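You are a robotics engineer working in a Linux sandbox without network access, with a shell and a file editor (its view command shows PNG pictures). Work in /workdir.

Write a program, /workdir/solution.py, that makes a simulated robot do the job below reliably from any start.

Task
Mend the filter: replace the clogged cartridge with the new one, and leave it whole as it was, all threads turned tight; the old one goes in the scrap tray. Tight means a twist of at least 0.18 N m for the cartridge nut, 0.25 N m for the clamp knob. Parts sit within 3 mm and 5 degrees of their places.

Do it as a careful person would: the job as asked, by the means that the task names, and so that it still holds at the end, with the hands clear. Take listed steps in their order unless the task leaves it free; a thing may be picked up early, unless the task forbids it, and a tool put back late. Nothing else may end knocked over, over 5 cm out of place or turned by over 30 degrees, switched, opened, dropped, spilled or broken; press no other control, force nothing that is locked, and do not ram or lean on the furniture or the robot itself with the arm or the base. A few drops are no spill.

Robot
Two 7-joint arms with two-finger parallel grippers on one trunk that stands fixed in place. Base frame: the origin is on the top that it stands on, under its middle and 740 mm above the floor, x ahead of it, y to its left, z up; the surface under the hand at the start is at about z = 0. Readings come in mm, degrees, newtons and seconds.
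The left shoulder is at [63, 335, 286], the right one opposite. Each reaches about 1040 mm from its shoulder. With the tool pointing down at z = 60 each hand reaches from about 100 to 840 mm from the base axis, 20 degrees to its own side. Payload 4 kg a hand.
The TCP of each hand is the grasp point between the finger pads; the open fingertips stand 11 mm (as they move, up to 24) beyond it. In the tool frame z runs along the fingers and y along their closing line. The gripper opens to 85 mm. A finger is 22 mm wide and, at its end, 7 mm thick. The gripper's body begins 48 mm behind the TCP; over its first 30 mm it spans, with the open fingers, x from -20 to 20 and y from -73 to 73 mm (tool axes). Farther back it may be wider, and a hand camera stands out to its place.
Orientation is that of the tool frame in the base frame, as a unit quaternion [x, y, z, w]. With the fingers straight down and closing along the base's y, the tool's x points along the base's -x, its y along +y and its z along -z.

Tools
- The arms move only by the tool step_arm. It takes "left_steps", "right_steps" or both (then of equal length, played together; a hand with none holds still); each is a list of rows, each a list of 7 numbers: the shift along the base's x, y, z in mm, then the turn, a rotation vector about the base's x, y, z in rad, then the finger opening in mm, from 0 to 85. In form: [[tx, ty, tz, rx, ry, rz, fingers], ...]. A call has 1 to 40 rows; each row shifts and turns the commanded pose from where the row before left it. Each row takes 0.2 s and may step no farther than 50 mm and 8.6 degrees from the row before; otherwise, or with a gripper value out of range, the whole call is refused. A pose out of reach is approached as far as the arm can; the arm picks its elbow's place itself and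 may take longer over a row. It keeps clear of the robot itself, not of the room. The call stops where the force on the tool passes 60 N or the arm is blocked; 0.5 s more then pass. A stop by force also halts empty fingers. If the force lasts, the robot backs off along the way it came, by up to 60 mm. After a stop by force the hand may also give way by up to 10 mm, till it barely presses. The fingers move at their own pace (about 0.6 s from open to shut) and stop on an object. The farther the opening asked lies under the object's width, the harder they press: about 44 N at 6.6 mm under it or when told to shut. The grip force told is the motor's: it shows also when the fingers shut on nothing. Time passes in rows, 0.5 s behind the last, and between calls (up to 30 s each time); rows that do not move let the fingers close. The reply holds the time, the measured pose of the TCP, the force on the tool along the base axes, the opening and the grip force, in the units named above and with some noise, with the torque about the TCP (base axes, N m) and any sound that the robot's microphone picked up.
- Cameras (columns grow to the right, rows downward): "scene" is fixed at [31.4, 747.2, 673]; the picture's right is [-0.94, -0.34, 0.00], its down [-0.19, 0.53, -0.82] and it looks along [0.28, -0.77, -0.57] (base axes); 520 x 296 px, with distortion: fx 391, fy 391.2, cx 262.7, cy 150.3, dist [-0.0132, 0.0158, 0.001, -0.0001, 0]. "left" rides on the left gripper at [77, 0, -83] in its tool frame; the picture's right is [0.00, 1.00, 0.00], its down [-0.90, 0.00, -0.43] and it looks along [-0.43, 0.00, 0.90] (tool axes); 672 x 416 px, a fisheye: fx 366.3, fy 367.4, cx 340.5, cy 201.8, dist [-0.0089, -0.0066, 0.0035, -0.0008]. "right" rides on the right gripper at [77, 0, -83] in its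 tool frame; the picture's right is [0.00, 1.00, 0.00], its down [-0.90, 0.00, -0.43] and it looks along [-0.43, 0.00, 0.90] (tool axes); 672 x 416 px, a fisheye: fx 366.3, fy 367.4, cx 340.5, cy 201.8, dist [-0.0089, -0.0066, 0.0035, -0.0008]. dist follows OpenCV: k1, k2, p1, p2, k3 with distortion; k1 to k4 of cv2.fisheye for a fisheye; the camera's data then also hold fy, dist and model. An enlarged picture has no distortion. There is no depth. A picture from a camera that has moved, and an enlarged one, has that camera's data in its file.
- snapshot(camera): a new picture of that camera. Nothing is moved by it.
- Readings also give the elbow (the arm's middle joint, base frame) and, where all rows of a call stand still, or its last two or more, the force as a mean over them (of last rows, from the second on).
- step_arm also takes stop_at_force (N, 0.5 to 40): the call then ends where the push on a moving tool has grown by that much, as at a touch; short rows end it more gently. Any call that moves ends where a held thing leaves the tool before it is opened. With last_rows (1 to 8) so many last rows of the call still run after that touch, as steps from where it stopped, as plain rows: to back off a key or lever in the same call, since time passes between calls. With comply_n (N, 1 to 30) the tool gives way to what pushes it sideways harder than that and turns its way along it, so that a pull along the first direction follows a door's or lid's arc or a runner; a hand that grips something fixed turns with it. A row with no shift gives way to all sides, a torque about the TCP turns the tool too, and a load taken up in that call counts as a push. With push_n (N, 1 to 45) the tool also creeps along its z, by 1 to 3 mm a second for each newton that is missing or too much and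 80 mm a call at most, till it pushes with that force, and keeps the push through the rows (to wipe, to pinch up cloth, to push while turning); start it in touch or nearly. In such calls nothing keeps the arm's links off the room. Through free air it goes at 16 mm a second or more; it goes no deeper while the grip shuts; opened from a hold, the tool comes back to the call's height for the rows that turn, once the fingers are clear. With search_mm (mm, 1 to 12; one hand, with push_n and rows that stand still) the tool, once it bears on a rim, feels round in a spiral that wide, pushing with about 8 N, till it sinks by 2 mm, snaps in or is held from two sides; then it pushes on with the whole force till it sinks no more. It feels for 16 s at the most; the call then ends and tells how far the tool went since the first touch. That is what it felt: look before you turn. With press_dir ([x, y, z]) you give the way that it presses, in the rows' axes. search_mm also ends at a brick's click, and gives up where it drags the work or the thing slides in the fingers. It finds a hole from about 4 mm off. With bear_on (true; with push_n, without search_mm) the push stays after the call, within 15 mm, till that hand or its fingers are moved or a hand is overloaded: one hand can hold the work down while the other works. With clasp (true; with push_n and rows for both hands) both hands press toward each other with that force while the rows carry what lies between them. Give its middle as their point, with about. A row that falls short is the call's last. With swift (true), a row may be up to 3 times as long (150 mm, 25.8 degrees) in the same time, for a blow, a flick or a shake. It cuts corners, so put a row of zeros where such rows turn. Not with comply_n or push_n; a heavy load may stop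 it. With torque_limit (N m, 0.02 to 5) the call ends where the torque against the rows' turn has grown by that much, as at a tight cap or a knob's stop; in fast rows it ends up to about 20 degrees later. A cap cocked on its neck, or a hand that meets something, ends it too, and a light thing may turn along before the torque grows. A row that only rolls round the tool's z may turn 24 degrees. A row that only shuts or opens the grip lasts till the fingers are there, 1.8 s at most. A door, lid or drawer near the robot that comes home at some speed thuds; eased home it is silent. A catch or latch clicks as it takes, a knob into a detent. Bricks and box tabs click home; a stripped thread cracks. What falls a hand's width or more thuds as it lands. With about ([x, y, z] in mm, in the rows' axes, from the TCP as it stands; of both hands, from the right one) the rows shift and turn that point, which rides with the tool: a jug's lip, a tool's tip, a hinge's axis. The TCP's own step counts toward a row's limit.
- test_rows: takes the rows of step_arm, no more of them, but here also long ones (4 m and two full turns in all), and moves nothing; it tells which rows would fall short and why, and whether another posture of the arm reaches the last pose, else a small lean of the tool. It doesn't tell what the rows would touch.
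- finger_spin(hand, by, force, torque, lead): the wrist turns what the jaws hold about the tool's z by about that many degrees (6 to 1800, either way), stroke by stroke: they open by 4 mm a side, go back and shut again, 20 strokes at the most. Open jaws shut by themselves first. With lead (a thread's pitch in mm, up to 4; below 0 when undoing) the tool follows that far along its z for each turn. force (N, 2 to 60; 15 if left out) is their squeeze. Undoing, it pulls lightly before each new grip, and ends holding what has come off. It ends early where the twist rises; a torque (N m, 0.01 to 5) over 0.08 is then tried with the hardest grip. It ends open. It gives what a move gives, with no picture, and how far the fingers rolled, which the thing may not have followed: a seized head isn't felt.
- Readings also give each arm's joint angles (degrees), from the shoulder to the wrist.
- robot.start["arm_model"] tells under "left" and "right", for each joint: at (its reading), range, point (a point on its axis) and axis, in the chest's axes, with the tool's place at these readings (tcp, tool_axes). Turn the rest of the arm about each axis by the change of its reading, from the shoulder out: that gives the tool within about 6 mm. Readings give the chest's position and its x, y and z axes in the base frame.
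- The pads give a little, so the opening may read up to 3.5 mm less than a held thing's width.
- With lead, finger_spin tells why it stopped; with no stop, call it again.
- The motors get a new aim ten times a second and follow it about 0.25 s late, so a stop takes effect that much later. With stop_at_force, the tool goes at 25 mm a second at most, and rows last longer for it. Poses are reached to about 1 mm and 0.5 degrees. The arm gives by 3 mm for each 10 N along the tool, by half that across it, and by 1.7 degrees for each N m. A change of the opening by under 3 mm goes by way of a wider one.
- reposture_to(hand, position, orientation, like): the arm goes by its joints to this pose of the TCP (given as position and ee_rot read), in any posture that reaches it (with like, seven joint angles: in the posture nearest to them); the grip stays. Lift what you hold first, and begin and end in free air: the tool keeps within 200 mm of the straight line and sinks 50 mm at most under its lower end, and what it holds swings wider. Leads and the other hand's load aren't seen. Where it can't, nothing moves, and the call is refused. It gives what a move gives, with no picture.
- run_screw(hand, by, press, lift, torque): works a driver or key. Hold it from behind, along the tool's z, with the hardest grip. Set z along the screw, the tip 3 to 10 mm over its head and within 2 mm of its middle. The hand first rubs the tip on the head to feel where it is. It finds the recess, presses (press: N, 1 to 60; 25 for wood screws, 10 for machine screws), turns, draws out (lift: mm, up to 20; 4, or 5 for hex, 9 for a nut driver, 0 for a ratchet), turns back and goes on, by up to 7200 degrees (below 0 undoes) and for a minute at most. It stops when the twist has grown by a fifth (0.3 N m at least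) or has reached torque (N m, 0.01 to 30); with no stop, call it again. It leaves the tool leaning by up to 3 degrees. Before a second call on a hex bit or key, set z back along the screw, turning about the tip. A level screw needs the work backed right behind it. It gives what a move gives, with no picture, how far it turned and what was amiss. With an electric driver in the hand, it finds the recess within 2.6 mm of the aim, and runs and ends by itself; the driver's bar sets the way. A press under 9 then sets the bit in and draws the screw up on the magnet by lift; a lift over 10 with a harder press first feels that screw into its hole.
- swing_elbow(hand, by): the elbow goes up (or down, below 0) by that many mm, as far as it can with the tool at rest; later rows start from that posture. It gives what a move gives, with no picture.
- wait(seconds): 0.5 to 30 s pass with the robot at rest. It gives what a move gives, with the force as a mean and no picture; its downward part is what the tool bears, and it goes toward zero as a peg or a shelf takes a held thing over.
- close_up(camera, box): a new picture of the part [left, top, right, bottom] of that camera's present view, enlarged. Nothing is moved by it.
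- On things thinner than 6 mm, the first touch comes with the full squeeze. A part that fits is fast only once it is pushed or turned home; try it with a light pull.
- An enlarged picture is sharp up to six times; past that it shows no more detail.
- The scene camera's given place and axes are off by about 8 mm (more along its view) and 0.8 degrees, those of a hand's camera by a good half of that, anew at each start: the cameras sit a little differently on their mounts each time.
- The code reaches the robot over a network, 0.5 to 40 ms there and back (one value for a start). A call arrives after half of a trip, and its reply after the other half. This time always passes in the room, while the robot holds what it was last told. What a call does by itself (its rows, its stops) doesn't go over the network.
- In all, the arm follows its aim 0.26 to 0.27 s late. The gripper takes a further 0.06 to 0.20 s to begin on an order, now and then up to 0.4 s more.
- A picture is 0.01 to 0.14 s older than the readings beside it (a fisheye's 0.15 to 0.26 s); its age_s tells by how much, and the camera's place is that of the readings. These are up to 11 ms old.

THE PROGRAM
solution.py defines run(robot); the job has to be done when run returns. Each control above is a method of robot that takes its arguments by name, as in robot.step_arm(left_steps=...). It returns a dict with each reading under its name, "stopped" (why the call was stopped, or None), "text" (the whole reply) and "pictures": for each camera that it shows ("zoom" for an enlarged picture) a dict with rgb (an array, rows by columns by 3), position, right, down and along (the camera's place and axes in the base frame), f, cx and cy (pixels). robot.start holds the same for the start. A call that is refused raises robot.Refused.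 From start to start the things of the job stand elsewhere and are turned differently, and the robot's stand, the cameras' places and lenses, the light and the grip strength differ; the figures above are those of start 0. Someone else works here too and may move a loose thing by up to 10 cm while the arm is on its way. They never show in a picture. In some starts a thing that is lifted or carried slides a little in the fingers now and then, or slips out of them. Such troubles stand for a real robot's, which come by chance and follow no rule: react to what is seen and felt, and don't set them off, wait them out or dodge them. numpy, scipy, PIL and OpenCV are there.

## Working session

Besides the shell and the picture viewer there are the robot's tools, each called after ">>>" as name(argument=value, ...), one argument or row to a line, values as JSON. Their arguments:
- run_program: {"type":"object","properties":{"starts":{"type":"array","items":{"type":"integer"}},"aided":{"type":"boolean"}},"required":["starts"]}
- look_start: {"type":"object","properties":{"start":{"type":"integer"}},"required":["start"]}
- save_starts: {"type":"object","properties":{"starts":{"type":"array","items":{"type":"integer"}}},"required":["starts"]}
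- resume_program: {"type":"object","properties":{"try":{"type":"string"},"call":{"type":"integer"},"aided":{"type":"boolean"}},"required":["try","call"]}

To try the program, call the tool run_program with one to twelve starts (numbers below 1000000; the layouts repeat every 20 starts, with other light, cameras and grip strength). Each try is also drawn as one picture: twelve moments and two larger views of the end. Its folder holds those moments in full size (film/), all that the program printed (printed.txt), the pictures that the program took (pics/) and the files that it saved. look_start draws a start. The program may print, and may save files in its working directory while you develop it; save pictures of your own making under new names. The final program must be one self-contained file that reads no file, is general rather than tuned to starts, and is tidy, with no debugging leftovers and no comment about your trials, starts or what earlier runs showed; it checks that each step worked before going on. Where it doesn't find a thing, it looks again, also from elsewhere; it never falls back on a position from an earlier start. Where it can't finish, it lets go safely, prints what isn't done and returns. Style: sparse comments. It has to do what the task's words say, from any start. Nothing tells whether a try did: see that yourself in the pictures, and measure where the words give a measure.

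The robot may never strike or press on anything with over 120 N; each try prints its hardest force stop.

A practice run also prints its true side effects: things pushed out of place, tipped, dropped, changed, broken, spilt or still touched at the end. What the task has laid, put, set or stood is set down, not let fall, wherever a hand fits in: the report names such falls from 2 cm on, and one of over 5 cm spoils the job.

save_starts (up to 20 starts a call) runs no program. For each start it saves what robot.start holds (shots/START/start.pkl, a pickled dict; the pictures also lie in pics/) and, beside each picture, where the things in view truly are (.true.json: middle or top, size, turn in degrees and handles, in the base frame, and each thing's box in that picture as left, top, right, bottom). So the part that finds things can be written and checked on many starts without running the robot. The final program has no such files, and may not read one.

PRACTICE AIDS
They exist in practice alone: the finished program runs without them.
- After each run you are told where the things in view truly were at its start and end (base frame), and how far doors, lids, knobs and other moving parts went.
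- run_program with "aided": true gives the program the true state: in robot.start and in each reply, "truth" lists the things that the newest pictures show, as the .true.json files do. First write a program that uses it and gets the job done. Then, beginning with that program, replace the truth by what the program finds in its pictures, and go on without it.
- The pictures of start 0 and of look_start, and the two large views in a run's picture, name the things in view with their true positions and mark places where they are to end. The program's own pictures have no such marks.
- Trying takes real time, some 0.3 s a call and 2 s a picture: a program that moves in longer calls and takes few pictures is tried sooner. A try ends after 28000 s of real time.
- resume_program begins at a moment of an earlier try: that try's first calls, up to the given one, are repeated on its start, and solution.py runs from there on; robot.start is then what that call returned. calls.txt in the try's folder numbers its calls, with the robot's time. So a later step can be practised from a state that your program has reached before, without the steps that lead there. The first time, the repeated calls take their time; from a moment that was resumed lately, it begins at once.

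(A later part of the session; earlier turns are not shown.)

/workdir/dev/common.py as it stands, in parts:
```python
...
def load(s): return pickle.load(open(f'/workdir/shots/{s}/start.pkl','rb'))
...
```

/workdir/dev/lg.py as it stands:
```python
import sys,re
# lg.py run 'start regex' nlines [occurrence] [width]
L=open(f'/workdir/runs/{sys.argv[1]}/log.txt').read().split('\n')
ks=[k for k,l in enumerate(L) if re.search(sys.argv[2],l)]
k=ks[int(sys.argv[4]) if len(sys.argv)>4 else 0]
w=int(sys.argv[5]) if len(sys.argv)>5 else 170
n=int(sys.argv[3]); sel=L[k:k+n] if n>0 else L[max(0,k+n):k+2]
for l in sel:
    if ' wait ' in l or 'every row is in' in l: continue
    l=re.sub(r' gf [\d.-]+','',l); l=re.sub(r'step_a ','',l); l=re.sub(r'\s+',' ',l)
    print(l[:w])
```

```bash
cd /workdir && cat src/d_scene.py src/e_pilot.py; cat dev/hooks.py dev/x_slip.py
```

```text
def share(view, name, places, points):
    return view.shows(name, places[:, None] + points).mean(1)


def spot_filter(views):
    """Rough places of the filter, best first: a red nut over a plate with bare table around it."""
    found = []
    for view in views:
        count, _, stats, middles = cv2.connectedComponentsWithStats(view.maps['nut'].astype(np.uint8))
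        for k in range(1, count):
            rough = view.on_level(middles[k], 92)
            area = stats[k, 4] / view.scale(rough) ** 2
            if 100 < area < 2500:
                places = at(rough, 0) + grid((-30, 31), (-30, 31), 3)
                score = sum(filter_score(v, places) for v in views) / len(views)
                found.append((score.max(), places[score.argmax(), :2]))
    return [xy for score, xy in sorted(found, key=lambda f: -f[0]) if score > 0.25]


def filter_score(view, places):
    covered = 1 - share(view, 'table', places, np.r_[circle(47, 10), circle(18, FILTER_TOP), circle(19, 92)])
    alone = share(view, 'table', places, circle(95, 0))
    snug = share(view, 'table', places, circle(62, 5)) + share(view, 'table', places, circle(27, FILTER_TOP))
    red = share(view, 'nut', places, circle(18, 92)) - share(view, 'nut', places, circle(25, 92))
    return covered ** 4 * alone * (0.4 + red + 0.1 * snug)


def spot_tray(views):
    """Middle, axes and half sizes of the yellow tray, from a view that shows the whole of it."""
    best, least = None, 45
    for view in views:
        mask = view.maps['tray'].astype(np.uint8)
        outlines = [c[:, 0] for c in cv2.findContours(mask, cv2.RETR_EXTERNAL, cv2.CHAIN_APPROX_NONE)[0] if len(c) > 100]
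        if outlines:
            points = view.on_level(max(outlines, key=len), 36)[:, :2]
            middle, size, angle = cv2.minAreaRect(points.astype(np.float32))
            misfit = np.abs(np.sort(size) - [140, 160]).sum()
            if misfit < least:
                least = misfit
                best = np.array(middle), np.array([heading(angle)[:2], heading(angle + 90)[:2]]), np.array(size) / 2
    return best


def spot_part(part, views, leans):
    """Rough places, best first, of lone things of a part's size and colour that no view sees through."""
    radius, low, high = part.solids[-1]
    clear = max(solid[0] for solid in part.solids) + 6
    ranked = []
    for lean in leans:
        z, size = part.level(part.core, lean), min(radius, (high - low) / 2) if lean % 180 else radius
        inner = np.r_[circle(0.6 * size, z, 12), circle(0.8 * size, z, 12)]
        outer = np.r_[circle(clear, z), circle(clear + 0.3 * (high - low), z)]
        places = grid((-100, 760), (-560, 561), 6)
        for view in views:
            places = places[share(view, 'bare', places, inner[::5]) < 0.55]
        places = places[sum(share(view, part.colour, places, inner[::5]) for view in views) > 0.7]
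        scores = [share(v, part.colour, places, inner) * share(v, 'bare', places, outer) ** 2 for v in views]
        solid = np.mean([1 - share(v, 'bare', places, inner) for v in views], 0)
        score = np.sort(scores, 0)[-2:].mean(0) * solid ** 2
        ranked += zip(score[score > 0.2], places[score > 0.2])
    found = []
    for score, place in sorted(ranked, key=lambda r: -r[0]):
        if all(gap(place, other) > 35 for _, other in found):
            found.append((score, place))
    return found


class Scene:
    """Where things are, and how much room they leave the hand."""
    LEVELS = np.arange(0, 300, 20)

    def __init__(self, start):
        self.shoulder, self.left_shoulder = (
            at(start['arm_model'][side]['point'][0], 0) + start['chest position'] for side in ('right', 'left'))
        mast = [disc(22, 110 + 4 * back) - [10 + back, 0, 0] for back in range(0, 141, 20)]
        arms = [at(xy, 0) + disc(60, 350) for xy in (self.shoulder, self.left_shoulder)]
        self.trunk = np.vstack([grid((-130, 61), (-50, 51), 10) + 135 * UP, *mast, *arms])
        self.cells = grid((-100, 760), (-560, 561), 10)
        self.open = np.zeros((len(self.cells), len(self.LEVELS)), bool)
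        self.filter = None
        self.tray = None
        self.mounted = dict.fromkeys((KNOB, COVER, NUT, OLD), 0.0)   # height over the seat
        self.loose = {}                                              # points, the core first

    def near(self, xy, radius):
        return np.hypot(*(self.cells[:, :2] - xy[:2]).T) < radius

    def carve(self, view):
        """Space through which the table is seen is empty."""
        self.open |= view.shows('table', self.cells[:, None] + self.LEVELS[:, None] * UP)

    def in_tray(self, points, margin=0.0):
        middle, axes, half = self.tray
        return (np.abs((points[..., :2] - middle) @ axes.T) < half + margin).all(-1)

    def ground(self, point):
        return at(point, TRAY_FLOOR if self.in_tray(point) else 0)

    def obstacles(self, skip=None):
        """Points on top of everything that stands on the table, but for one part or the filter's stack."""
        heights = 20.0 * np.cumprod(~self.open, 1).sum(1)
        plate = self.near(self.filter, 100)
        heights[(self.cells[:, 0] < 110) & ~plate] = 0
        low = plate | self.in_tray(self.cells, 20)
        heights[low] = np.minimum(heights[low], 40)
        heights[self.in_tray(self.cells, 4)] = 40
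        heights[self.in_tray(self.cells, -10)] = 0
        tops = [self.cells[heights > 0] + heights[heights > 0, None] * UP, self.trunk]
        if skip != 'filter':
            tops.append(at(self.filter, 0) + np.r_[disc(42, 125), disc(21, FILTER_TOP if KNOB in self.mounted else ROD_TOP)])
        return np.vstack(tops + [points for part, points in self.loose.items() if part != skip])

    def free_spots(self, part):
        """Bare places on the table with room for a part and the hand, best first."""
        tops = self.obstacles(part)
        places = grid((100, 520), (-400, 400), 15)
        reach = np.hypot(*(places - self.shoulder)[:, :2].T)
        need = part.radius + np.interp(tops[:, 2], [20, 60, 100, 200], [50, 60, 85, 110])
        spare = np.array([(np.hypot(*(tops - p)[:, :2].T) - need).min() for p in places])
        cost = np.hypot(*(places[:, :2] - self.filter).T) + 8 * np.maximum(-spare, 0) + 2 * np.maximum(abs(reach - 440) - 60, 0)
        return [places[k] for k in np.argsort(cost) if spare[k] > -30 and 320 < reach[k] < 620]


def hand_balls(opening, load=()):
    """Balls in the tool's frame that wrap the hand, its camera, the wrist and a load."""
    side, tip = opening / 2, finger_reach(opening)
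    half = [(0, side + 3, tip - 9, 10), (0, side + 6, -10, 13), (0, side + 16, -35, 17),
            (0, max(side + 10, 35), -63, 22), (0, 20, -63, 22)]
    whole = [(45, 0, -100, 25), (77, 0, -95, 30), (0, 0, -115, 48), (0, 0, -190, 48), (0, 0, -260, 50), (0, 0, -320, 58)]
    return np.array(half + [(x, -y, z, r) for x, y, z, r in half] + whole + [(*point, 3) for point in load], float)


def within_span(tops, centres):
    """The obstacles that are not far to the side of these points."""
    low, high = centres[:, :2].min(0) - 90, centres[:, :2].max(0) + 90
    return tops[((tops[:, :2] > low) & (tops[:, :2] < high)).all(1)]


def clearance(tops, balls, pos, yaw, tilt=0.0):
    """Room that the obstacles leave the hand in a pose, and the table its body."""
    centres = pos + attitude(yaw, tilt).apply(balls[:, :3])
    way = centres[:, None] - within_span(tops, centres)
    way[..., 2] = np.maximum(way[..., 2], 0)
    table = np.where(balls[:, 2] < -50, centres[:, 2], 200)
    return (np.minimum(np.linalg.norm(way, axis=2).min(1, initial=200), table) - balls[:, 3]).min()


def headroom(tops, balls, pose, margin, floor):
    """The least height of the TCP at which the hand clears the obstacles by a margin, and a floor."""
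    centres = at(pose, 0) + attitude(*pose[3:]).apply(balls[:, :3])
    tops = within_span(tops, centres)
    under = (balls[:, 3:] + margin) ** 2 - ((centres[:, None, :2] - tops[:, :2]) ** 2).sum(2)
    over = np.where(under > 0, tops[:, 2] + np.sqrt(np.abs(under)), 0).max(1, initial=0)
    return (np.maximum(over, floor + balls[:, 3]) - centres[:, 2]).max()


def finger_place(part, solid, turn, leans):
    """Where in a part's frame the fingertips hold a solid best, clear of wider ones and of the table; and how well."""
    radius, low, high = solid
    tips = (low + high) / 2 * UP + turn.apply(grid((-14, 15), (-6, 15), 1)[:, [0, 2, 1]])
    x, _, z = np.moveaxis(tips[:, None] + turn.apply(grid((-11, 12), (-36, 1), 2)[:, [0, 2, 1]]), -1, 0)
    contact = ((np.abs(x) < 5) & (z > low) & (z < high)).sum(1) / (2.5 * np.clip(high - low, 6, 25))
    for r, bottom, top in part.hull:
        if r > radius:
            contact[((np.abs(x) < r + 2) & (z > bottom - 2) & (z < top + 2)).any(1)] = 0
    for lean in leans:
        angle = np.radians(lean)
        contact[part.level(0, lean) + (z * np.cos(angle) - x * np.sin(angle)).min(1) < 1.5] = 0
    return tips[contact.argmax()], min(contact.max(), 1)


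def regrasps(part, lean):
    """Ways to stand a leaning part more upright, best first: the hold, the hand's yaw from the lean, and its last tilt."""
    goals = [goal for goal in (15, *part.leans) if goal <= lean]
    ranked = []
    for solid, side, tilt, goal in product({part.solids[-1], max(part.solids)}, (1, -1), TILTS, goals):
        last = tilt + side * (lean - goal)
        if TILTS[0] <= last <= TILTS[-1]:
            turn = Rest(UP, lean).rot.inv() * attitude(90 - 90 * side, tilt)
            tip, contact = finger_place(part, solid, turn, (lean, goal))
            if contact > 0.45:
                points = turn.inv().apply(part.points - tip) + finger_reach(2 * solid[0]) * UP
                strain = max(max(tilt, last) / TILTS[-1], min(tilt, last) / TILTS[0])
                ranked.append((goal / 3 + 15 * strain - 20 * contact, Hold(part, points, 2 * solid[0], tilt), 90 - 90 * side, last))
    return [way[1:] for way in sorted(ranked, key=lambda way: way[0])]


def corners_of(poses):
    """Of a chain of x, y, z, yaw, tilt, those where it bends and the last, as (position, yaw, tilt)."""
    steps = np.diff(poses, axis=0)
    lengths = np.linalg.norm(steps, axis=1)
    moving = lengths > 1e-3
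    ways = steps[moving] / lengths[moving, None]
    bends = poses[1:][moving][:-1][(ways[1:] * ways[:-1]).sum(1) < 0.9999]
    return [(pose[:3], *pose[3:]) for pose in (*bends, poses[-1])]


class Pilot:
    """Finds poses and ways for the hand among the things on the table."""

    def __init__(self, hand, scene):
        self.hand, self.scene = hand, scene
        self.missed = []   # poses that the arm failed to get to

    def park_left(self):
        """Swings the idle arm out to its own side."""
        robot, shoulder = self.hand.robot, self.scene.left_shoulder
        pos = np.array(robot.start['left_position'], float)
        way = (pos - shoulder)[:2]
        angles = np.linspace(np.degrees(np.arctan2(way[1], way[0])), 55, 17)
        radii, levels = np.linspace(np.linalg.norm(way), 330, 17), np.linspace(pos[2], 430, 17)
        path = [at(shoulder, z) + r * heading(a) for a, r, z in zip(angles, radii, levels)]
        turn = float(np.radians(angles[1] - angles[0]))
        robot.step_arm(left_steps=[[*map(float, d), 0.0, 0.0, turn, 85.0] for d in np.diff(path, axis=0)])

    def strain(self, pos, yaw):
        """By how many degrees a yaw lies beyond the wrist's easy range at a place."""
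        x, y, _ = pos - self.scene.shoulder
        return max(abs(yaw + 180 - np.degrees(np.arctan2(y, x))) - 165, 0)

    def profile(self, tops, path):
        """Gives a path the least heights that clear everything, rising once and sinking once: its cost and corners."""
        hand, first, last = self.hand, np.r_[path[0]], np.r_[path[-1]]
        balls, floor = (hand_balls(hand.hold.width, hand.hold.points), 55) if hand.hold else (hand_balls(hand.opening), 110)
        poses = np.array([first, *between([(at(xy, 0), yaw, tilt) for xy, yaw, tilt in path], 20, 15), last])
        ramp = 4 * np.arange(len(poses))
        rooms = [max(clearance(tops, balls, *end), 3) - 1 for end in (path[0], path[-1])]
        margins = np.minimum(np.minimum(rooms[0] + ramp, rooms[1] + np.r_[ramp[-2::-1], 0]), 15)
        needs = np.array([headroom(tops, balls, pose, margin, floor) for pose, margin in zip(poses, margins)])
        needs = np.minimum(needs.min() + 40 * np.ceil((needs - needs.min() - 1) / 40), needs.max())
        needs = np.r_[first[2], np.maximum(needs[:-1], needs[1:]), last[2]]
        levels = np.minimum(np.maximum.accumulate(needs), np.maximum.accumulate(needs[::-1])[::-1])
        chain = np.repeat(poses, 2, axis=0)
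        chain[:, 2] = np.repeat(levels, 2)[1:-1]
        return levels.max() + sum(8 + self.strain(pose[:3], pose[3]) for pose in poses), corners_of(chain)

    def route(self, pos, yaw, tilt=0.0):
        """A short, low way to a pose that is in reach all along; or None."""
        hand, tops = self.hand, self.scene.obstacles()

        def turning_at(one, other):
            middle = yaw if one is other else np.clip(hand.aim_yaw, *EASY_YAWS)
            return self.profile(tops, [(hand.aim, hand.aim_yaw, hand.aim_tilt), (one, hand.aim_yaw, 0), (one, middle, 0),
                                       (other, middle, 0), (other, yaw, 0), (pos, yaw, tilt)])

        ways = [turning_at(pos, pos), turning_at(hand.aim, hand.aim), turning_at(hand.aim, pos)]
        ways += [turning_at(*pair) for via in DETOURS for pair in ((via, via), (hand.aim, via), (via, pos))]
        ways.sort(key=lambda way: way[0])
        return next((way for _, way in ways if not hand.short_rows(way, 30, 10).any()), None)

    def travel(self, pos, yaw, tilt=0.0):
        hand = self.hand
        for _ in range(3):
            way = self.route(pos, yaw, tilt)
            if way and all(hand.attempt(*pose, step=16 if hand.hold else 45) for pose in way):
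                return
            if not way or not hand.fell_short:
                break
        self.missed.append((pos, yaw, tilt))
        raise Trouble('the arm did not get through')

    def go_aloft(self):
        """Goes high over the middle of the table, and into the arm's usual posture."""
        hand = self.hand
        for yaw in (np.clip(hand.aim_yaw, *EASY_YAWS), *(hand.aim_yaw + np.array([0, -90, 90]))):
            with suppress(Trouble):
                if hand.aim[2] < 320:
                    self.travel(ALOFT, yaw)
                return hand.reposture()
        raise Trouble('the arm has no way up')

    def choose(self, poses, opening, skip=None):
        """Of these (position, yaw, tilt), a handy one that is in reach and leaves the hand room; or None."""
        hand, ranked = self.hand, []
        tops, balls = self.scene.obstacles(skip), hand_balls(opening)
        for pos, yaw, tilt in poses:
            room, wrist = clearance(tops, balls, pos, yaw, tilt), pos - WRIST * attitude(yaw, tilt).apply(UP)
            missed = any(gap(pos, p) < 45 and abs(yaw - y) < 20 and abs(tilt - t) < 6 for p, y, t in self.missed)
            if room > -2 and 268 < np.linalg.norm(wrist - self.scene.shoulder) < 725 and not missed:
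                cost = abs(yaw - hand.aim_yaw) / 25 + abs(tilt) / 3 + 2 * self.strain(wrist, yaw) - min(room, 28)
                ranked.append((cost, pos, yaw, tilt))
        for _, pos, yaw, tilt in sorted(ranked, key=lambda p: p[0])[:14]:
            there = [(at(HUB, 270), hand.aim_yaw, 0), (at(HUB, 270), yaw, 0), (pos + 60 * UP, yaw, tilt), (pos, yaw, tilt)]
            if not hand.short_rows(there, 1000, 80)[-2:].any() and self.route(pos, yaw, tilt):
                return pos, yaw, tilt
        return None

    def stance(self, hold, ground, tilts=(0,)):
        """A pose in which a held part touches the ground with its core over a point; or None."""
        poses = []
        for yaw, tilt in product((self.hand.aim_yaw, *YAWS[1:-1]), tilts):
            points = attitude(yaw, tilt).apply(hold.points)
            poses.append((ground - at(points[0], points[:, 2].min()), yaw, tilt))
        return self.choose(poses, hold.opening, hold.part)

    def parking(self, hold, tilt):
        """A pose in which to leave a held part on the table; or None."""
        poses = (self.stance(hold, spot, (tilt,)) for spot in self.scene.free_spots(hold.part)[:60:3])
        return next(filter(None, poses), None)

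    def viewpoint(self, point, yaws):
        """A pose from which the camera sees a point of the ground well; or None."""
        poses = [(point + 20 * UP - 180 * attitude(yaw, tilt).apply(UP), yaw, tilt)
                 for yaw, tilt in product(yaws, (0, -15, 15, -30, 30))]
        return self.choose(poses, 85)

    def free_sweep(self):
        """The widest range of yaws through which the hand can roll over the filter."""
        hand, xy = self.hand, self.scene.filter
        tops = self.scene.obstacles('filter')
        free = np.array([clearance(tops, hand_balls(60), at(xy, 99), yaw) > 10 for yaw in YAWS])
        here = int(np.abs(YAWS - hand.aim_yaw).argmin())
        for z, (end, order) in product((99, 135, 190, 280), ((0, -1), (-1, 1))):
            short = hand.short_rows([(at(xy, z), YAWS[here], 0), (at(xy, z), YAWS[end], 0)], 1000, 15)
            free[here::order] &= ~short[-len(YAWS[here::order]):]
        edges = np.flatnonzero(np.diff(np.r_[0, free, 0])).reshape(-1, 2)
        first, last = max(edges, key=np.diff) if len(edges) else (0, 0)
        if last - first < 7:
            raise Trouble('the hand has no room to turn over the filter')
        return YAWS[first] + 10, YAWS[last - 1] - 10


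# ---- development only
import pickle, traceback, sys, time
NAMES={'clamp knob':'clamp knob','cover':'filter cover','cartridge nut':'cartridge nut','clogged cartridge':'clogged cartridge','new cartridge':'new cartridge'}
def _fmt(x):
    if isinstance(x,Part): return x.name
    if isinstance(x,Hold): return f'[{x.part.name} w{x.width} t{x.tilt}]'
    if isinstance(x,(np.ndarray,float,np.floating)): return str(np.round(x,2))
    if isinstance(x,(tuple,list)): return '('+' '.join(_fmt(v) for v in x[:12])+')'
    if isinstance(x,(View,Camera)): return 'v'
    return str(x)
class Log:
    def __init__(s,r): s._r=r; s.start=r.start; s.Refused=r.Refused; s.n=0; s.f=open('log.txt','w'); s.T={}; s.data=[]; s.job=None; s.stack=[]; s.clock=0; s.see(r.start)
    def see(s,r):
        for t in r.get('truth') or []: s.T[t['name']]=t
    def w(s,*a): print(*a,file=s.f,flush=True)
    def __getattr__(s,name):
        def f(**k):
            try: r=getattr(s._r,name)(**k)
            except s.Refused as e: s.w('REFUSED',name,e); raise
            s.n+=1; h='right'; s.see(r)
            if h+'_position' in r:
                s.clock=r['clock']
                q=Rot.from_quat(r[h+'_ee_rot']); x=q.apply([0,1,0])
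                ex=[l[:330] for l in r['text'].split('\n') if not l.startswith(('left_','right_','chest','clock','right joints','left joints'))]
                s.w(s.n,name[:6],len(k.get('right_steps',[])),r['clock'],'p',r[h+'_position'],'yaw %.1f'%np.degrees(np.arctan2(-x[0],x[1])),'F',r.get(h+'_mean force',r[h+'_contact_force']),'T',r[h+'_torque'][2],'w',r[h+'_gripper_width'],'gf',r[h+'_grip_force'],*ex)
            elif name=='test_rows': s.w(s.n,name,r['text'][:150])
            elif r.get('pictures'):
                pic=dict(list(r['pictures'].values())[0]); H=s.job.hand
                pic['rgb']=cv2.imencode('.jpg',pic['rgb'],[1,97])[1]; tag=s.stack[-1] if s.stack else ''
                s.data.append(dict(tag=tag,n=s.n,pic=pic,p=H.pos.copy(),q=H.rot.as_quat(),w=H.width,truth=r.get('truth'),fix=s.job.camera.fix.copy(),axis=s.job.scene.filter))
                s.w(s.n,name,len(s.data)-1,tag,[(t['centre'],t['tilt']) for t in r.get('truth') or [] if any(k in tag and v==t['name'] for k,v in NAMES.items())])
            return r
        return f
LOG=None
def _trace(owner,name):
    f=owner[name] if isinstance(owner,dict) else getattr(owner,name)
    def g(*a,**k):
        args=' '.join(_fmt(x) for x in a if not isinstance(x,(Job,Hand,Pilot)) and not callable(x))
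        LOG.stack.append(name+' '+' '.join(x.name for x in a if isinstance(x,Part)))
        if not isinstance(owner,dict) and owner is Job: LOG.w('  >',name,args)
        try: r=f(*a,**k)
        except Trouble as e: LOG.w('  !',name,e); raise
        finally: LOG.stack.pop()
        if r is not None or name in('height_on_filter','measure'): LOG.w('  #',name,args[:30],'=',_fmt(r))
        return r
    g.__name__=name
    if isinstance(owner,dict): owner[name]=g
    else: setattr(owner,name,g)
for _n in [n for n in vars(Job) if not n.startswith('_') and n not in('lookouts','regrip','take','persist')]: _trace(Job,_n)
for _n in ('fit_rest','fit_filter','spot_part'): _trace(globals(),_n)
_trace(Pilot,'free_sweep'); _trace(Pilot,'choose'); _trace(Pilot,'route'); _trace(Pilot,'travel'); _trace(Hand,'comes_up')
_fit_part=fit_part
def fit_part(*a,**k):
    r=_fit_part(*a,**k)
    if not any(s.startswith('fit_rest') for s in LOG.stack): LOG.w('  # fit_part',a[0].name,_fmt(r))
    return r
_init=Job.__init__
def _job_init(self,robot): _init(self,robot); LOG.job=self
Job.__init__=_job_init
_run=run
def run(robot):
    global LOG
    LOG=log=Log(robot); t0=time.process_time()
    try:
        globals().get('experiment',_run)(log); print('t',log.clock,'cpu',round(time.process_time()-t0))
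    except Exception as e:
        log.w(traceback.format_exc()); print('CRASH',log.clock,repr(e))
    finally:
        pickle.dump(dict(start={k:v for k,v in robot.start.items() if k!='pictures'}|{'pictures':{'right':robot.start['pictures']['right']}},data=log.data),open('data.pkl','wb'))


_rng = None
_done = {}
def _drop(job, part):
    global _rng
    hand, scene, pilot = job.hand, job.scene, job.pilot
    _rng = _rng or np.random.default_rng(int(abs(job.robot.start['right_position'][1]) * 10) + SEED)
    if _done.get(part, 0) >= 3 or part not in PARTS: return
    _done[part] = _done.get(part, 0) + 1
    spots = scene.free_spots(part)
    spot = spots[int(_rng.integers(0, min(len(spots), 25)))]
    tilt = float(_rng.choice([-45, -60] if part is not NEW else [-65])) if part is not COVER else -30.0
    pose = pilot.stance(hand.hold, spot + (90 if part is not NEW else 45) * UP, (tilt,))
    if not pose: return
    pilot.travel(*pose)
    way = heading(pose[1])
    opening = hand.hold.width + 8.0
    rows = [[*map(float, way * 15), 0.0, 0.0, 0.0, 0.0 if k < 1 else opening] for k in range(4)]
    hand.hold = None; hand.opening = opening
    hand.play(rows); hand.resync(); hand.pause(); hand.pause()
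    LOG.stack.append('drop ' + part.name); job.camera.wide(); LOG.stack.pop()
    t = LOG.T[NAMES[part.name]]
    print('DROP', part.name, 'tilt', t['tilt'], t['centre'])
    if t['tilt'] > 5: _done[part] = 9
    raise Trouble('dropped on purpose')
SEED = 0
PARTS = (NEW, NUT, COVER, KNOB)
_put_on = Job.put_on
def put_on(self, part):
    _drop(self, part)
    _put_on(self, part)
Job.put_on = put_on
```

```bash
cd /workdir && ls runs && cat dev/t_twist.py && python dev/t_twist.py 016 018 && grep -h "# height_on_filter" runs/01[5-8]*/*/log.txt 2>/dev/null | awk '{print $3,$4,$NF}' | sort | uniq -c | sort -k2 | head -80; ls runs/018* | head
```

```text
002_start0
003_start0
004_start0
005_start0
006_start0
007_start0
008_start0
009_start0
010_start1
010_start11
010_start12
010_start16
010_start17
010_start19
010_start2
010_start3
010_start5
010_start7
010_start8
010_start9
011_start0
011_start5
011_start9
012_start3
013_start1
013_start12
013_start13
013_start14
013_start16
013_start2
013_start4
013_start5
013_start6
013_start7
013_start8
013_start9
014_start12
014_start2
014_start5
014_start7
015_start0
015_start1
015_start14
015_start17
015_start4
015_start6
016_start10
016_start15
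016_start2
016_start5
017_start0
017_start14
017_start18
017_start6
018_start0
018_start14
018_start18
018_start6
import sys,re,glob
for n in sorted(sum((glob.glob(f'/workdir/runs/{p}_*') for p in sys.argv[1:]),[])):
    L=open(n+'/log.txt').read().split('\n'); out=[]
    for k,l in enumerate(L):
        if l.startswith('  > screw'):
            j=next(j for j in range(k+1,len(L)) if L[j].startswith(('  > height','  ! screw')))
            seg=[x for x in L[k:j] if ' step_a ' in x]
            i=max(i for i,x in enumerate(seg) if 'stopped' in x) if any('stopped' in x for x in seg) else 0
            T=[float(re.search(r' T (\S+)',x).group(1)) for x in seg[i:-1]]
            gf=re.search(r'gf (\S+)',seg[-2]).group(1); h=next((x.split('=')[1] for x in L[j:j+40] if x.startswith('  # height')),'?')
            out.append(f"{l.split()[-1]} gf{gf} n{len(T)} {T[-6:]} h{h}")
    hs=[(x.split()[2],x.split('=')[1]) for x in L if x.startswith('  # height') and 'None' not in x and ('cover' in x or 'new' in x)]
    print(n.split('/')[-1][:13],' | '.join(out),hs[-2:])
016_start10 nut gf33.9 n8 [0.19, 0.21, 0.19, 0.19, 0.32, 0.4] h 1.89 | knob gf33.7 n6 [-0.15, 0.16, 0.34, 0.12, 0.51, 0.57] h 0.15 [('new', ' 1.17'), ('cover', ' 0.92')]
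016_start15 nut gf42.4 n3 [-0.31, 0.34, 0.71] h 0.96 | knob gf39.9 n5 [-0.18, 0.28, 0.13, 0.43, 0.52] h 0 [('new', ' 0.36'), ('cover', ' 0')]
016_start2 nut gf28.5 n6 [0.0, 0.08, 0.16, 0.24, 0.34, 0.43] h 1.62 | knob gf29.1 n6 [-0.17, 0.13, 0.28, 0.3, 0.49, 0.5] h 0 [('new', ' 0.43'), ('cover', ' 0.69')]
016_start5 nut gf38.7 n4 [-0.23, 0.29, 0.39, 0.44] h 1.28 | knob gf37.8 n20 [-0.03, -0.17, 0.4, 0.34, 0.11, 0.47] h 0 [('new', ' 0.37'), ('cover', ' 0.44')]
018_start0 nut gf43.9 n3 [-0.23, 0.34, 0.43] h 1.11 [('cover', ' 6.17'), ('cover', ' 6.03')]
018_start14 nut gf36.1 n8 [0.36, 0.26, 0.25, 0.16, 0.19, 0.38] h 1.06 | knob gf34.3 n10 [0.14, 0.24, 0.16, 0.41, 0.52, 0.49] h 0 [('new', ' 0.26'), ('cover', ' 0.42')]
018_start18 nut gf36.6 n6 [-0.07, 0.08, 0.13, 0.2, 0.32, 0.39] h 1.08 | knob gf37.2 n11 [0.44, 0.41, 0.1, 0.18, 0.24, 0.59] h 0 [('new', ' 0.78'), ('cover', ' 0.56')]
018_start6 nut gf38.7 n3 [-0.16, 0.39, 0.62] h 0.94 | knob gf38.7 n7 [0.11, 0.39, 0.39, 0.42, 0.7, 0.7] h 0 [('new', ' 0.31'), ('cover', ' 0.44')]
runs/018_start0:
calls.txt
data.pkl
film
film.png
log.txt
pics
printed.txt
solution.py
```

```bash
cd /workdir && python dev/lg.py 016_start5 '> screw clamp' 75 0 230 | tail -45; cat runs/016_start5/printed.txt; tail -5 runs/016_start5/calls.txt
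```

```text
830 2 1037.5 p [134.7, 200.6, 166.4] yaw -115.4 F [-0.6, -0.1, -0.9] T 0.0 w 49.9
831 2 1038.4 p [135.0, 199.5, 166.3] yaw -115.4 F [0.2, 0.2, -0.4] T -0.01 w 49.9
832 2 1039.4 p [135.2, 200.0, 166.0] yaw -115.4 F [-0.1, 0.1, 0.5] T 0.0 w 49.9
833 1 1040.8 p [135.1, 200.1, 166.3] yaw -115.0 F [0.08, -0.25, 1.41] T -0.01 w 39.7
834 8 1043.5 p [134.8, 200.0, 165.8] yaw 69.3 F [-0.9, -6.9, 1.1] T 0.05 w 39.7
835 1 1045.3 p [134.9, 200.2, 165.8] yaw 69.0 F [-0.2, -1.03, -0.07] T -0.01 w 49.4
836 8 1048.2 p [136.2, 200.8, 165.9] yaw -115.0 F [-0.3, -0.3, -0.6] T 0.01 w 49.4
837 2 1049.1 p [133.2, 202.3, 165.8] yaw -115.1 F [0.4, 0.2, 0.5] T 0.01 w 49.4
838 2 1050.1 p [134.3, 201.9, 164.7] yaw -115.1 F [-0.5, -0.3, 0.4] T 0.0 w 49.4
839 2 1051.0 p [134.7, 200.3, 165.6] yaw -115.1 F [-0.1, -0.7, 0.3] T -0.01 w 49.4
840 2 1051.9 p [134.7, 200.4, 165.6] yaw -115.1 F [1.1, -1.0, 0.0] T 0.0 w 49.4
841 2 1052.9 p [135.5, 199.7, 165.8] yaw -115.1 F [-0.4, 0.5, 0.3] T -0.04 w 49.4
842 1 1054.5 p [135.1, 199.9, 166.0] yaw -115.1 F [-0.33, -0.06, 1.3] T -0.02 w 39.9
843 8 1057.2 p [134.8, 199.8, 165.2] yaw 69.6 F [-1.8, 0.1, 3.2] T -0.06 w 39.9
844 1 1058.2 p [136.0, 199.3, 164.0] yaw 69.6 F [-0.65, 0.21, 0.86] T -0.03 w 49.7
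845 8 1061.0 p [135.9, 199.5, 164.9] yaw -115.0 F [-0.3, 0.2, 0.4] T -0.02 w 49.7
846 2 1062.0 p [132.7, 203.5, 164.5] yaw -115.1 F [0.0, 0.9, 0.6] T -0.03 w 49.7
847 2 1062.9 p [133.5, 200.4, 164.4] yaw -115.1 F [0.2, 0.2, 0.1] T -0.01 w 49.7
848 2 1063.8 p [135.9, 199.8, 164.3] yaw -115.1 F [-1.0, 0.4, -0.8] T 0.0 w 49.7
849 2 1064.8 p [134.8, 200.4, 164.4] yaw -115.1 F [0.2, -0.2, -0.1] T 0.0 w 49.7
850 2 1065.7 p [134.8, 200.4, 164.3] yaw -115.1 F [0.1, 0.5, 0.3] T 0.02 w 49.7
851 1 1066.8 p [134.5, 199.1, 164.4] yaw -115.1 F [0.08, -0.63, 0.08] T -0.01 w 39.6
852 8 1069.6 p [135.2, 200.6, 163.7] yaw 69.5 F [3.6, 0.4, 0.4] T 0.03 w 39.6
853 1 1070.5 p [134.7, 200.1, 163.8] yaw 69.9 F [0.75, 0.0, -0.02] T 0.02 w 49.2
854 8 1073.4 p [135.7, 200.0, 164.0] yaw -115.2 F [-0.1, -0.3, -0.9] T -0.02 w 49.2
855 2 1074.3 p [132.4, 202.9, 164.1] yaw -115.2 F [-0.4, 0.2, 0.0] T -0.04 w 49.2
856 2 1075.2 p [134.8, 200.2, 163.9] yaw -115.2 F [0.2, 0.2, -0.1] T -0.01 w 49.2
857 1 1076.7 p [135.2, 200.1, 164.2] yaw -115.3 F [1.39, -1.13, 0.46] T -0.02 w 39.2
858 8 1079.4 p [135.0, 199.7, 163.6] yaw 69.6 F [0.9, -6.6, 2.1] T 0.05 w 39.2
859 1 1081.7 p [135.0, 199.7, 163.6] yaw 69.5 F [-0.03, 0.36, -0.03] T 0.0 w 50.2
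860 8 1084.6 p [135.0, 200.7, 163.0] yaw -114.9 F [-0.5, -0.2, -0.4] T -0.01 w 50.2
861 2 1085.5 p [132.7, 203.3, 162.2] yaw -115.2 F [0.3, -0.8, 0.7] T -0.03 w 50.2
862 2 1086.5 p [133.9, 201.3, 162.2] yaw -115.0 F [-0.4, 0.0, 0.2] T -0.02 w 50.2
863 2 1087.4 p [134.8, 200.1, 163.3] yaw -115.2 F [-0.1, 1.1, -0.1] T 0.02 w 50.2
864 1 1088.5 p [135.1, 200.0, 163.4] yaw -115.1 F [0.36, -0.64, 0.26] T 0.01 w 38.6
865 8 1091.4 p [134.9, 200.0, 162.9] yaw 69.9 F [-2.5, 0.5, 0.5] T 0.04 w 38.6
866 1 1092.3 p [135.1, 199.3, 161.9] yaw 69.9 F [-0.42, 0.17, -0.2] T 0.0 w 49.5
867 8 1095.2 p [135.2, 200.3, 162.5] yaw -115.2 F [-0.4, -0.4, -0.1] T 0.04 w 49.5
868 2 1096.1 p [133.1, 203.6, 162.3] yaw -115.3 F [-0.2, 0.3, 0.2] T -0.02 w 49.5
869 2 1097.1 p [134.4, 201.5, 162.1] yaw -115.3 F [-0.3, 0.1, -0.4] T -0.03 w 49.5
870 2 1098.0 p [134.2, 199.1, 162.5] yaw -115.3 F [-0.1, -0.5, 0.1] T -0.01 w 49.5
871 2 1098.9 p [134.7, 200.2, 162.3] yaw -115.3 F [0.1, 0.4, 0.4] T 0.03 w 49.5
872 2 1099.9 p [135.6, 199.6, 162.1] yaw -115.3 F [0.3, -0.2, -0.3] T -0.01 w 49.5
873 1 1101.3 p [135.1, 199.9, 162.3] yaw -115.2 F [-0.39, 0.23, 0.31] T 0.01 w 39.2
874 8 1104.0 p [134.9, 200.0, 162.0] yaw 69.5 F [0.2, -2.1, 1.6] T -0.06 w 38.8
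cover: it slipped out of the fingers
cover: it is no longer where it was
The filter is mended.
t 1159.4 cpu 54
920 1155.4 s step_arm
921 1156.3 s step_arm
922 1157.1 s step_arm
923 1158.3 s step_arm
924 1159.4 s step_arm
```

```bash
cd /workdir && python dev/lg.py 016_start5 '> screw clamp' 125 0 330 | tail -50
```

```text
872 2 1099.9 p [135.6, 199.6, 162.1] yaw -115.3 F [0.3, -0.2, -0.3] T -0.01 w 49.5
873 1 1101.3 p [135.1, 199.9, 162.3] yaw -115.2 F [-0.39, 0.23, 0.31] T 0.01 w 39.2
874 8 1104.0 p [134.9, 200.0, 162.0] yaw 69.5 F [0.2, -2.1, 1.6] T -0.06 w 38.8
875 1 1105.2 p [135.6, 200.1, 161.1] yaw 70.0 F [0.05, -0.34, 0.74] T 0.0 w 49.4
876 8 1108.0 p [135.9, 199.4, 161.4] yaw -115.2 F [0.2, 0.7, -0.3] T -0.02 w 49.4
877 2 1109.0 p [132.6, 202.6, 160.8] yaw -115.3 F [-0.7, 0.0, 0.4] T 0.0 w 49.4
878 2 1109.9 p [134.1, 201.4, 161.0] yaw -115.3 F [0.4, -0.1, 0.1] T -0.02 w 49.4
879 2 1110.8 p [134.7, 200.0, 161.0] yaw -115.3 F [-0.1, -0.6, -0.8] T -0.03 w 49.4
880 2 1111.8 p [135.5, 199.5, 161.0] yaw -115.3 F [1.1, -0.7, 0.5] T -0.01 w 49.4
881 2 1112.7 p [135.4, 199.5, 160.9] yaw -115.3 F [0.1, -0.4, 0.3] T 0.01 w 49.4
882 1 1114.6 p [135.0, 199.7, 161.1] yaw -115.2 F [0.07, -0.12, 0.13] T 0.01 w 39.5
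883 8 1117.3 p [135.1, 200.1, 160.8] yaw 69.6 F [0.7, -1.8, -0.5] T -0.01 w 39.5
884 1 1118.2 p [135.1, 200.2, 160.9] yaw 69.8 F [0.26, -0.46, 0.02] T 0.0 w 49.1
885 8 1121.1 p [135.6, 200.7, 160.0] yaw -114.9 F [-0.4, -0.3, -0.3] T 0.04 w 49.1
886 2 1122.0 p [132.5, 203.3, 159.9] yaw -115.0 F [-0.3, -0.9, 0.5] T 0.03 w 49.1
887 2 1123.0 p [134.2, 201.2, 160.6] yaw -115.0 F [0.2, 1.0, -0.3] T -0.05 w 49.1
888 2 1123.9 p [135.1, 200.0, 160.1] yaw -115.0 F [-1.0, -0.5, 0.0] T 0.0 w 49.1
889 1 1125.6 p [135.0, 200.0, 160.2] yaw -115.0 F [0.08, 0.06, 0.4] T 0.0 w 39.4
890 8 1127.9 p [134.9, 199.9, 159.7] yaw 121.3 F [-0.4, -0.1, 1.3] T -0.04 w 39.4 stopped in row 7 (right hand): the torque grew by the amount asked; the commanded pose is now the measured one
891 1 1128.6 p [134.9, 199.9, 159.7] yaw 118.2 F [-0.7, -1.0, 1.3] T 0.13 w 39.4
892 1 1129.4 p [134.9, 199.9, 159.7] yaw 114.1 F [-1.1, -0.7, 1.5] T 0.3 w 39.4
893 1 1130.1 p [134.9, 199.9, 159.6] yaw 110.2 F [1.5, 0.8, -1.0] T 0.1 w 39.4
894 1 1130.8 p [135.1, 199.9, 159.8] yaw 106.4 F [1.2, 0.8, 0.2] T 0.24 w 39.4
895 1 1131.6 p [135.1, 199.9, 159.7] yaw 102.5 F [0.6, -1.0, 0.0] T 0.26 w 39.4
896 1 1132.3 p [134.9, 200.6, 159.7] yaw 98.5 F [-1.0, -0.9, 0.0] T 0.42 w 39.4
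897 1 1133.0 p [134.9, 200.8, 159.7] yaw 94.1 F [-0.7, 0.0, 0.3] T 0.27 w 39.4
898 1 1133.8 p [135.0, 199.5, 159.8] yaw 90.0 F [0.0, 0.2, -0.1] T 0.13 w 39.1
899 1 1134.5 p [135.0, 199.7, 159.8] yaw 86.7 F [-0.5, -1.7, 0.7] T 0.42 w 39.0
900 1 1135.2 p [135.0, 200.0, 159.8] yaw 82.9 F [1.0, 0.4, 1.1] T 0.44 w 38.2
901 1 1136.0 p [135.0, 200.0, 159.7] yaw 78.8 F [1.2, -0.8, 1.3] T 0.34 w 38.2
902 1 1136.9 p [135.1, 200.0, 159.7] yaw 77.7 F [0.08, 0.29, 0.24] T -0.01 w 49.3
903 8 1139.9 p [135.0, 199.8, 160.8] yaw -114.4 F [0.4, -0.1, -0.3] T 0.03 w 49.3
904 2 1140.8 p [135.1, 199.6, 161.6] yaw -114.7 F [-0.4, -0.8, -0.3] T -0.03 w 49.3
905 1 1142.0 p [134.9, 199.7, 161.8] yaw -114.7 F [-0.1, 0.03, 0.47] T -0.17 w 40.0
906 1 1142.7 p [134.7, 199.1, 161.9] yaw -117.7 F [-2.0, -0.2, 1.1] T 0.4 w 40.0
907 1 1143.5 p [134.8, 199.3, 161.8] yaw -121.7 F [-2.3, 1.6, 0.1] T 0.34 w 39.5
908 1 1144.2 p [134.8, 199.6, 161.9] yaw -126.6 F [-1.9, -0.7, 0.2] T 0.11 w 39.1
909 1 1144.9 p [134.9, 199.8, 162.0] yaw -129.6 F [0.1, 1.2, -0.3] T 0.47 w 38.5
910 1 1146.1 p [134.9, 199.8, 162.1] yaw -130.7 F [-0.21, -0.12, -0.06] T 0.0 w 67.5
 > height_on_filter clamp knob
 # route [135.16 199.94 200. ] -131.0 = (([135.16 199.94 200. ] -131.0 0.0))
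912 1 1147.2 p [136.2, 200.8, 199.7] yaw -130.7 F [0.1, 0.0, 0.2] T -0.02 w 67.5
914 close_up 40 height_on_filter clamp knob [([135.0, 200.0, 147.0], 0)]
915 7 1151.0 p [135.6, 200.2, 200.5] yaw 79.3 F [-0.6, 0.0, 0.6] T 0.0 w 67.5
917 close_up 41 height_on_filter clamp knob [([135.0, 200.0, 147.0], 0)]
 # fit_part clamp knob (([134.79 199.86 135.77] 0.0 0.0) 0.93)
 # fit_part clamp knob (([134.85 199.96 148.16] 0.0 0.0) 0.47)
 # height_on_filter clamp knob = 0
 > withdraw 
 > let_go 
```

```bash
cd /workdir && grep -E '^(909|910|911) ' runs/016_start5/calls.txt; python dev/lg.py 016_start5 '> height_on_filter cartridge nut' -8 0 200; python dev/lg.py 016_start2 '> height_on_filter cartridge nut' -8 0 200;  python dev/lg.py 016_start2 '> height_on_filter clamp' -8 0 200
cat > solution.py <<'EOF'
import numpy as np
def run(robot):
    r = robot.step_arm(right_steps=[[0,0,0,0,0,0,0.0]])
    print('w', r['right_gripper_width'], 'T', r['right_torque'][2])
    out = []
    for k in range(36):
        r = robot.step_arm(right_steps=[[0,0,0,0,0,float(np.radians(1.5)),0.0]])
        out.append((r['right_torque'][2], r['right_gripper_width']))
    print([o[0] for o in out]); print([o[1] for o in out][::4])
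EOF
```

```text
909 1144.9 s step_arm
910 1146.1 s step_arm
911 1146.5 s test_rows
593 8 761.6 p [135.2, 200.4, 119.9] yaw -114.8 F [0.5, -0.7, 0.4] T 0.0 w 39.6
594 2 762.5 p [135.0, 200.2, 119.4] yaw -115.1 F [-0.1, 0.09, -0.06] T -0.04 w 39.6
595 1 763.7 p [134.9, 200.2, 119.6] yaw -115.1 F [0.08, 0.22, 0.32] T -0.01 w 28.9
596 8 765.3 p [134.5, 200.0, 119.5] yaw 177.0 F [1.0, 1.1, 2.8] T -0.23 w 28.9 stopped in row 5 (right hand): the torque grew by the amount asked; the commanded pose is now the measured one
597 1 766.0 p [134.6, 200.0, 119.5] yaw 174.2 F [-1.9, 2.3, 0.2] T 0.29 w 28.9
598 1 766.7 p [134.7, 200.0, 119.5] yaw 170.1 F [-1.9, 2.4, 0.2] T 0.39 w 28.9
599 1 767.5 p [135.0, 200.0, 119.5] yaw 166.4 F [0.6, 0.1, 0.0] T 0.44 w 29.1
600 1 768.4 p [135.0, 199.9, 119.4] yaw 165.4 F [0.32, 0.09, 0.13] T -0.03 w 58.3
 > height_on_filter cartridge nut
400 1 599.1 p [235.0, 149.9, 121.9] yaw 65.1 F [1.01, -0.32, 0.33] T -0.03 w 30.0
401 16 604.4 p [234.6, 151.1, 120.8] yaw 108.8 F [0.7, 2.4, -0.3] T 0.0 w 28.9 stopped in row 15 (right hand): the torque grew by the amount asked; the commanded pose is now the measured one
402 1 605.2 p [234.7, 151.1, 120.8] yaw 105.0 F [0.9, 2.8, 0.4] T 0.08 w 28.9
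403 1 605.9 p [234.8, 151.1, 120.8] yaw 101.2 F [0.1, 2.1, 1.2] T 0.16 w 28.9
404 1 606.7 p [234.9, 151.0, 120.7] yaw 97.3 F [0.6, 3.2, -0.2] T 0.24 w 28.9
405 1 607.5 p [235.0, 151.0, 120.7] yaw 93.7 F [3.0, 1.5, 1.2] T 0.34 w 28.9
406 1 608.2 p [235.0, 150.8, 120.7] yaw 89.5 F [1.5, 1.7, 0.2] T 0.43 w 29.3
407 1 609.4 p [234.3, 150.0, 120.5] yaw 89.0 F [0.25, 0.34, 0.14] T 0.01 w 57.4
 > height_on_filter cartridge nut
589 1 847.5 p [234.6, 149.6, 159.9] yaw 65.1 F [-0.12, -0.31, 0.54] T 0.05 w 39.5
590 16 848.7 p [234.3, 149.8, 159.8] yaw 36.7 F [-0.8, 0.4, 0.0] T -0.17 w 39.5 stopped in row 3 (right hand): the torque grew by the amount asked; the commanded pose is now the measured one
591 1 849.5 p [234.3, 149.8, 159.8] yaw 33.6 F [1.9, -1.4, 1.6] T 0.13 w 39.5
592 1 850.2 p [234.3, 149.9, 159.7] yaw 29.4 F [-0.1, 2.2, -0.3] T 0.28 w 39.5
593 1 851.0 p [234.2, 149.9, 159.7] yaw 25.7 F [1.1, -1.4, 0.4] T 0.3 w 39.5
594 1 851.7 p [234.2, 150.0, 159.6] yaw 22.1 F [-0.6, -0.3, 0.4] T 0.49 w 39.5
595 1 852.5 p [234.2, 150.0, 159.5] yaw 17.9 F [0.4, 0.4, 0.1] T 0.5 w 39.5
596 1 853.6 p [234.2, 150.0, 159.5] yaw 17.2 F [-0.07, -0.05, -0.1] T 0.02 w 67.1
 > height_on_filter clamp knob
```

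>>> resume_program(
  try="016_start2",
  call=407,
)

```text
start 2: the program ran to its end; ended at 649 s after 37 calls; force stops 0; side effects: vf nut is still touched; picture: runs/019_start2/film.png
truly, at the start (base frame, mm): new cartridge middle [30.0, 162.0, 28.0], turned 155.0 degrees; filter cover middle [235.0, 150.0, 85.0], turned -90.0 degrees; cartridge nut middle [235.0, 150.0, 98.0], turned -90.0 degrees; clamp knob middle [235.0, 150.0, 147.0], turned -90.0 degrees; clogged cartridge middle [235.0, 150.0, 62.0], turned -90.0 degrees; scrap top [361.0, -148.0, 4.0], turned -95.0 degrees; leaflet middle [503.0, 176.0, 133.0], turned -100.0 degrees; scrap tray middle [361.0, -148.0, 20.0], turned -95.0 degrees
truly, at the end (base frame, mm): new cartridge middle [234.0, 150.0, 62.0], turned 155.0 degrees; filter cover middle [489.0, -294.0, 51.0], turned -90.0 degrees; cartridge nut middle [235.0, 150.0, 98.0], turned 120.0 degrees; clamp knob middle [235.0, -10.0, 11.0], turned -30.0 degrees; clogged cartridge middle [360.0, -144.0, 32.0], turned -90.0 degrees; scrap top [361.0, -148.0, 4.0], turned -95.0 degrees; leaflet middle [503.0, 176.0, 133.0], turned -100.0 degrees; scrap tray middle [361.0, -148.0, 20.0], turned -95.0 degrees
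w 29.6 T 0.15
[-0.37, -0.13, -0.14, -0.24, -0.12, -0.14, 0.04, -0.1, -0.09, -0.06, -0.04, 0.0, -0.02, -0.01, -0.02, -0.01, -0.07, -0.03, -0.03, -0.02, -0.01, 0.02, 0.02, 0.0, 0.0, -0.05, -0.06, -0.05, -0.04, -0.03, -0.02, -0.01, 0.02, -0.05, 0.0, -0.03]
[29.6, 29.6, 29.6, 29.6, 29.6, 29.6, 29.6, 29.6, 29.6]
```

>>> resume_program(
  try="016_start5",
  call=910,
)

```text
start 5: the program ran to its end; ended at 1180 s after 37 calls; force stops 0; side effects: vf knob is still touched; picture: runs/020_start5/film.png
truly, at the start (base frame, mm): new cartridge middle [226.0, 83.0, 28.0], turned -81.0 degrees; filter cover middle [135.0, 200.0, 85.0], turned -90.0 degrees; cartridge nut middle [135.0, 200.0, 98.0], turned -90.0 degrees; clamp knob middle [135.0, 200.0, 147.0], turned -90.0 degrees; clogged cartridge middle [135.0, 200.0, 62.0], turned -90.0 degrees; scrap top [104.0, -152.0, 4.0], turned -105.0 degrees; leaflet middle [462.0, 90.0, 133.0], turned -97.0 degrees; scrap tray middle [104.0, -152.0, 20.0], turned -105.0 degrees
truly, at the end (base frame, mm): new cartridge middle [135.0, 200.0, 62.0], turned -82.0 degrees; filter cover middle [134.0, 200.0, 85.0], turned -135.0 degrees; cartridge nut middle [135.0, 200.0, 98.0], turned 121.0 degrees; clamp knob middle [135.0, 200.0, 148.0], turned -163.0 degrees; clogged cartridge middle [105.0, -135.0, 32.0], turned -81.0 degrees; scrap top [104.0, -152.0, 4.0], turned -105.0 degrees; leaflet middle [462.0, 90.0, 133.0], turned -97.0 degrees; scrap tray middle [104.0, -152.0, 20.0], turned -105.0 degrees
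w 39.9 T 0.03
[-0.03, -0.03, -0.01, 0.01, -0.04, -0.05, -0.01, -0.03, 0.01, -0.04, -0.05, -0.02, 0.01, -0.02, 0.0, -0.02, -0.01, -0.02, -0.02, 0.02, -0.05, -0.03, -0.05, -0.01, -0.04, -0.06, -0.04, 0.03, -0.02, -0.02, -0.02, -0.04, -0.01, -0.03, 0.01, -0.02]
[39.9, 39.9, 39.9, 39.9, 39.9, 39.9, 39.9, 39.9, 39.9]
```

```bash
cd /workdir && python - <<'EOF'
import pickle
d=pickle.load(open('runs/016_start5/data.pkl','rb'))
for e in d['data'][-4:]:
    print(e['n'],e['tag'],[t for t in e['truth'] if t['name'] in('clamp knob','filter cover')])
EOF
cat > solution.py <<'EOF'
import numpy as np
from scipy.spatial.transform import Rotation as Rot
def yaw(r):
    x = Rot.from_quat(r['right_ee_rot']).apply([0,1,0]); return round(float(np.degrees(np.arctan2(-x[0],x[1]))),1)
def tr(robot):
    r = robot.close_up(camera='right', box=[250,200,430,400])
    return [(t['name'][-5:], t['turn'] if 'turn' in t else t, t['centre'][2]) for t in r['truth'] if t['name'] in ('clamp knob','filter cover')]
def run(robot):
    print(tr(robot))
    for sign, n, a in ((-1, 14, 4), (1, 14, 3)):
        for k in range(n):
            r = robot.step_arm(right_steps=[[0,0,0,0,0,float(np.radians(sign*a)),0.0]])
            w = robot.wait(seconds=0.5)
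            print(yaw(r), r['right_torque'][2], w['right_torque'][2], r['right_gripper_width'], tr(robot), r['text'].split('\n')[-1][:60] if 'sound' in r['text'] else '')
EOF
```

```text
766 inspect clamp knob [{'name': 'filter cover', 'centre': [134.0, 200.0, 85.0], 'size': [80.0, 80.0, 102.0], 'yaw': -136.0, 'tilt': 0, 'foot_top_z': [34.0, 136.0]}, {'name': 'clamp knob', 'centre': [175.0, -9.0, 11.0], 'size': [40.0, 40.0, 22.0], 'yaw': 34.0, 'tilt': 0, 'foot_top_z': [0.0, 23.0]}]
776 measure clamp knob [{'name': 'filter cover', 'centre': [134.0, 200.0, 85.0], 'size': [80.0, 80.0, 102.0], 'yaw': -136.0, 'tilt': 0, 'foot_top_z': [34.0, 136.0]}, {'name': 'clamp knob', 'centre': [175.0, -9.0, 11.0], 'size': [40.0, 40.0, 22.0], 'yaw': 34.0, 'tilt': 0, 'foot_top_z': [0.0, 23.0]}]
914 height_on_filter clamp knob [{'name': 'filter cover', 'centre': [134.0, 200.0, 85.0], 'size': [80.0, 80.0, 102.0], 'yaw': -136.0, 'tilt': 0, 'foot_top_z': [34.0, 136.0]}, {'name': 'clamp knob', 'centre': [135.0, 200.0, 147.0], 'size': [40.0, 40.0, 22.0], 'yaw': 64.0, 'tilt': 0, 'foot_top_z': [136.0, 158.0]}]
917 height_on_filter clamp knob [{'name': 'filter cover', 'centre': [134.0, 200.0, 85.0], 'size': [80.0, 80.0, 102.0], 'yaw': -136.0, 'tilt': 0, 'foot_top_z': [34.0, 136.0]}, {'name': 'clamp knob', 'centre': [135.0, 200.0, 147.0], 'size': [40.0, 40.0, 22.0], 'yaw': 64.0, 'tilt': 0, 'foot_top_z': [136.0, 158.0]}]
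```

```bash
cd /workdir && cat > solution.py <<'EOF'
import numpy as np
from scipy.spatial.transform import Rotation as Rot
def yaw(r):
    x = Rot.from_quat(r['right_ee_rot']).apply([0,1,0]); return round(float(np.degrees(np.arctan2(-x[0],x[1]))),1)
def tr(robot):
    r = robot.close_up(camera='right', box=[250,200,430,400])
    return [(t['yaw'], t['centre'][2]) for t in r['truth'] if t['name'] in ('clamp knob','filter cover')]
def run(robot):
    print(yaw(robot.start), robot.start['stopped'], robot.start['right_position'], tr(robot))
    for sign, n, a in ((-1, 11, 4), (1, 14, 3)):
        for k in range(n):
            r = robot.step_arm(right_steps=[[0,0,0,0,0,float(np.radians(sign*a)),0.0]])
            w = robot.wait(seconds=0.5)
            print(yaw(r), r['right_torque'][2], w['right_torque'][2], r['right_gripper_width'], tr(robot))
EOF
```

```text
(no output)
```

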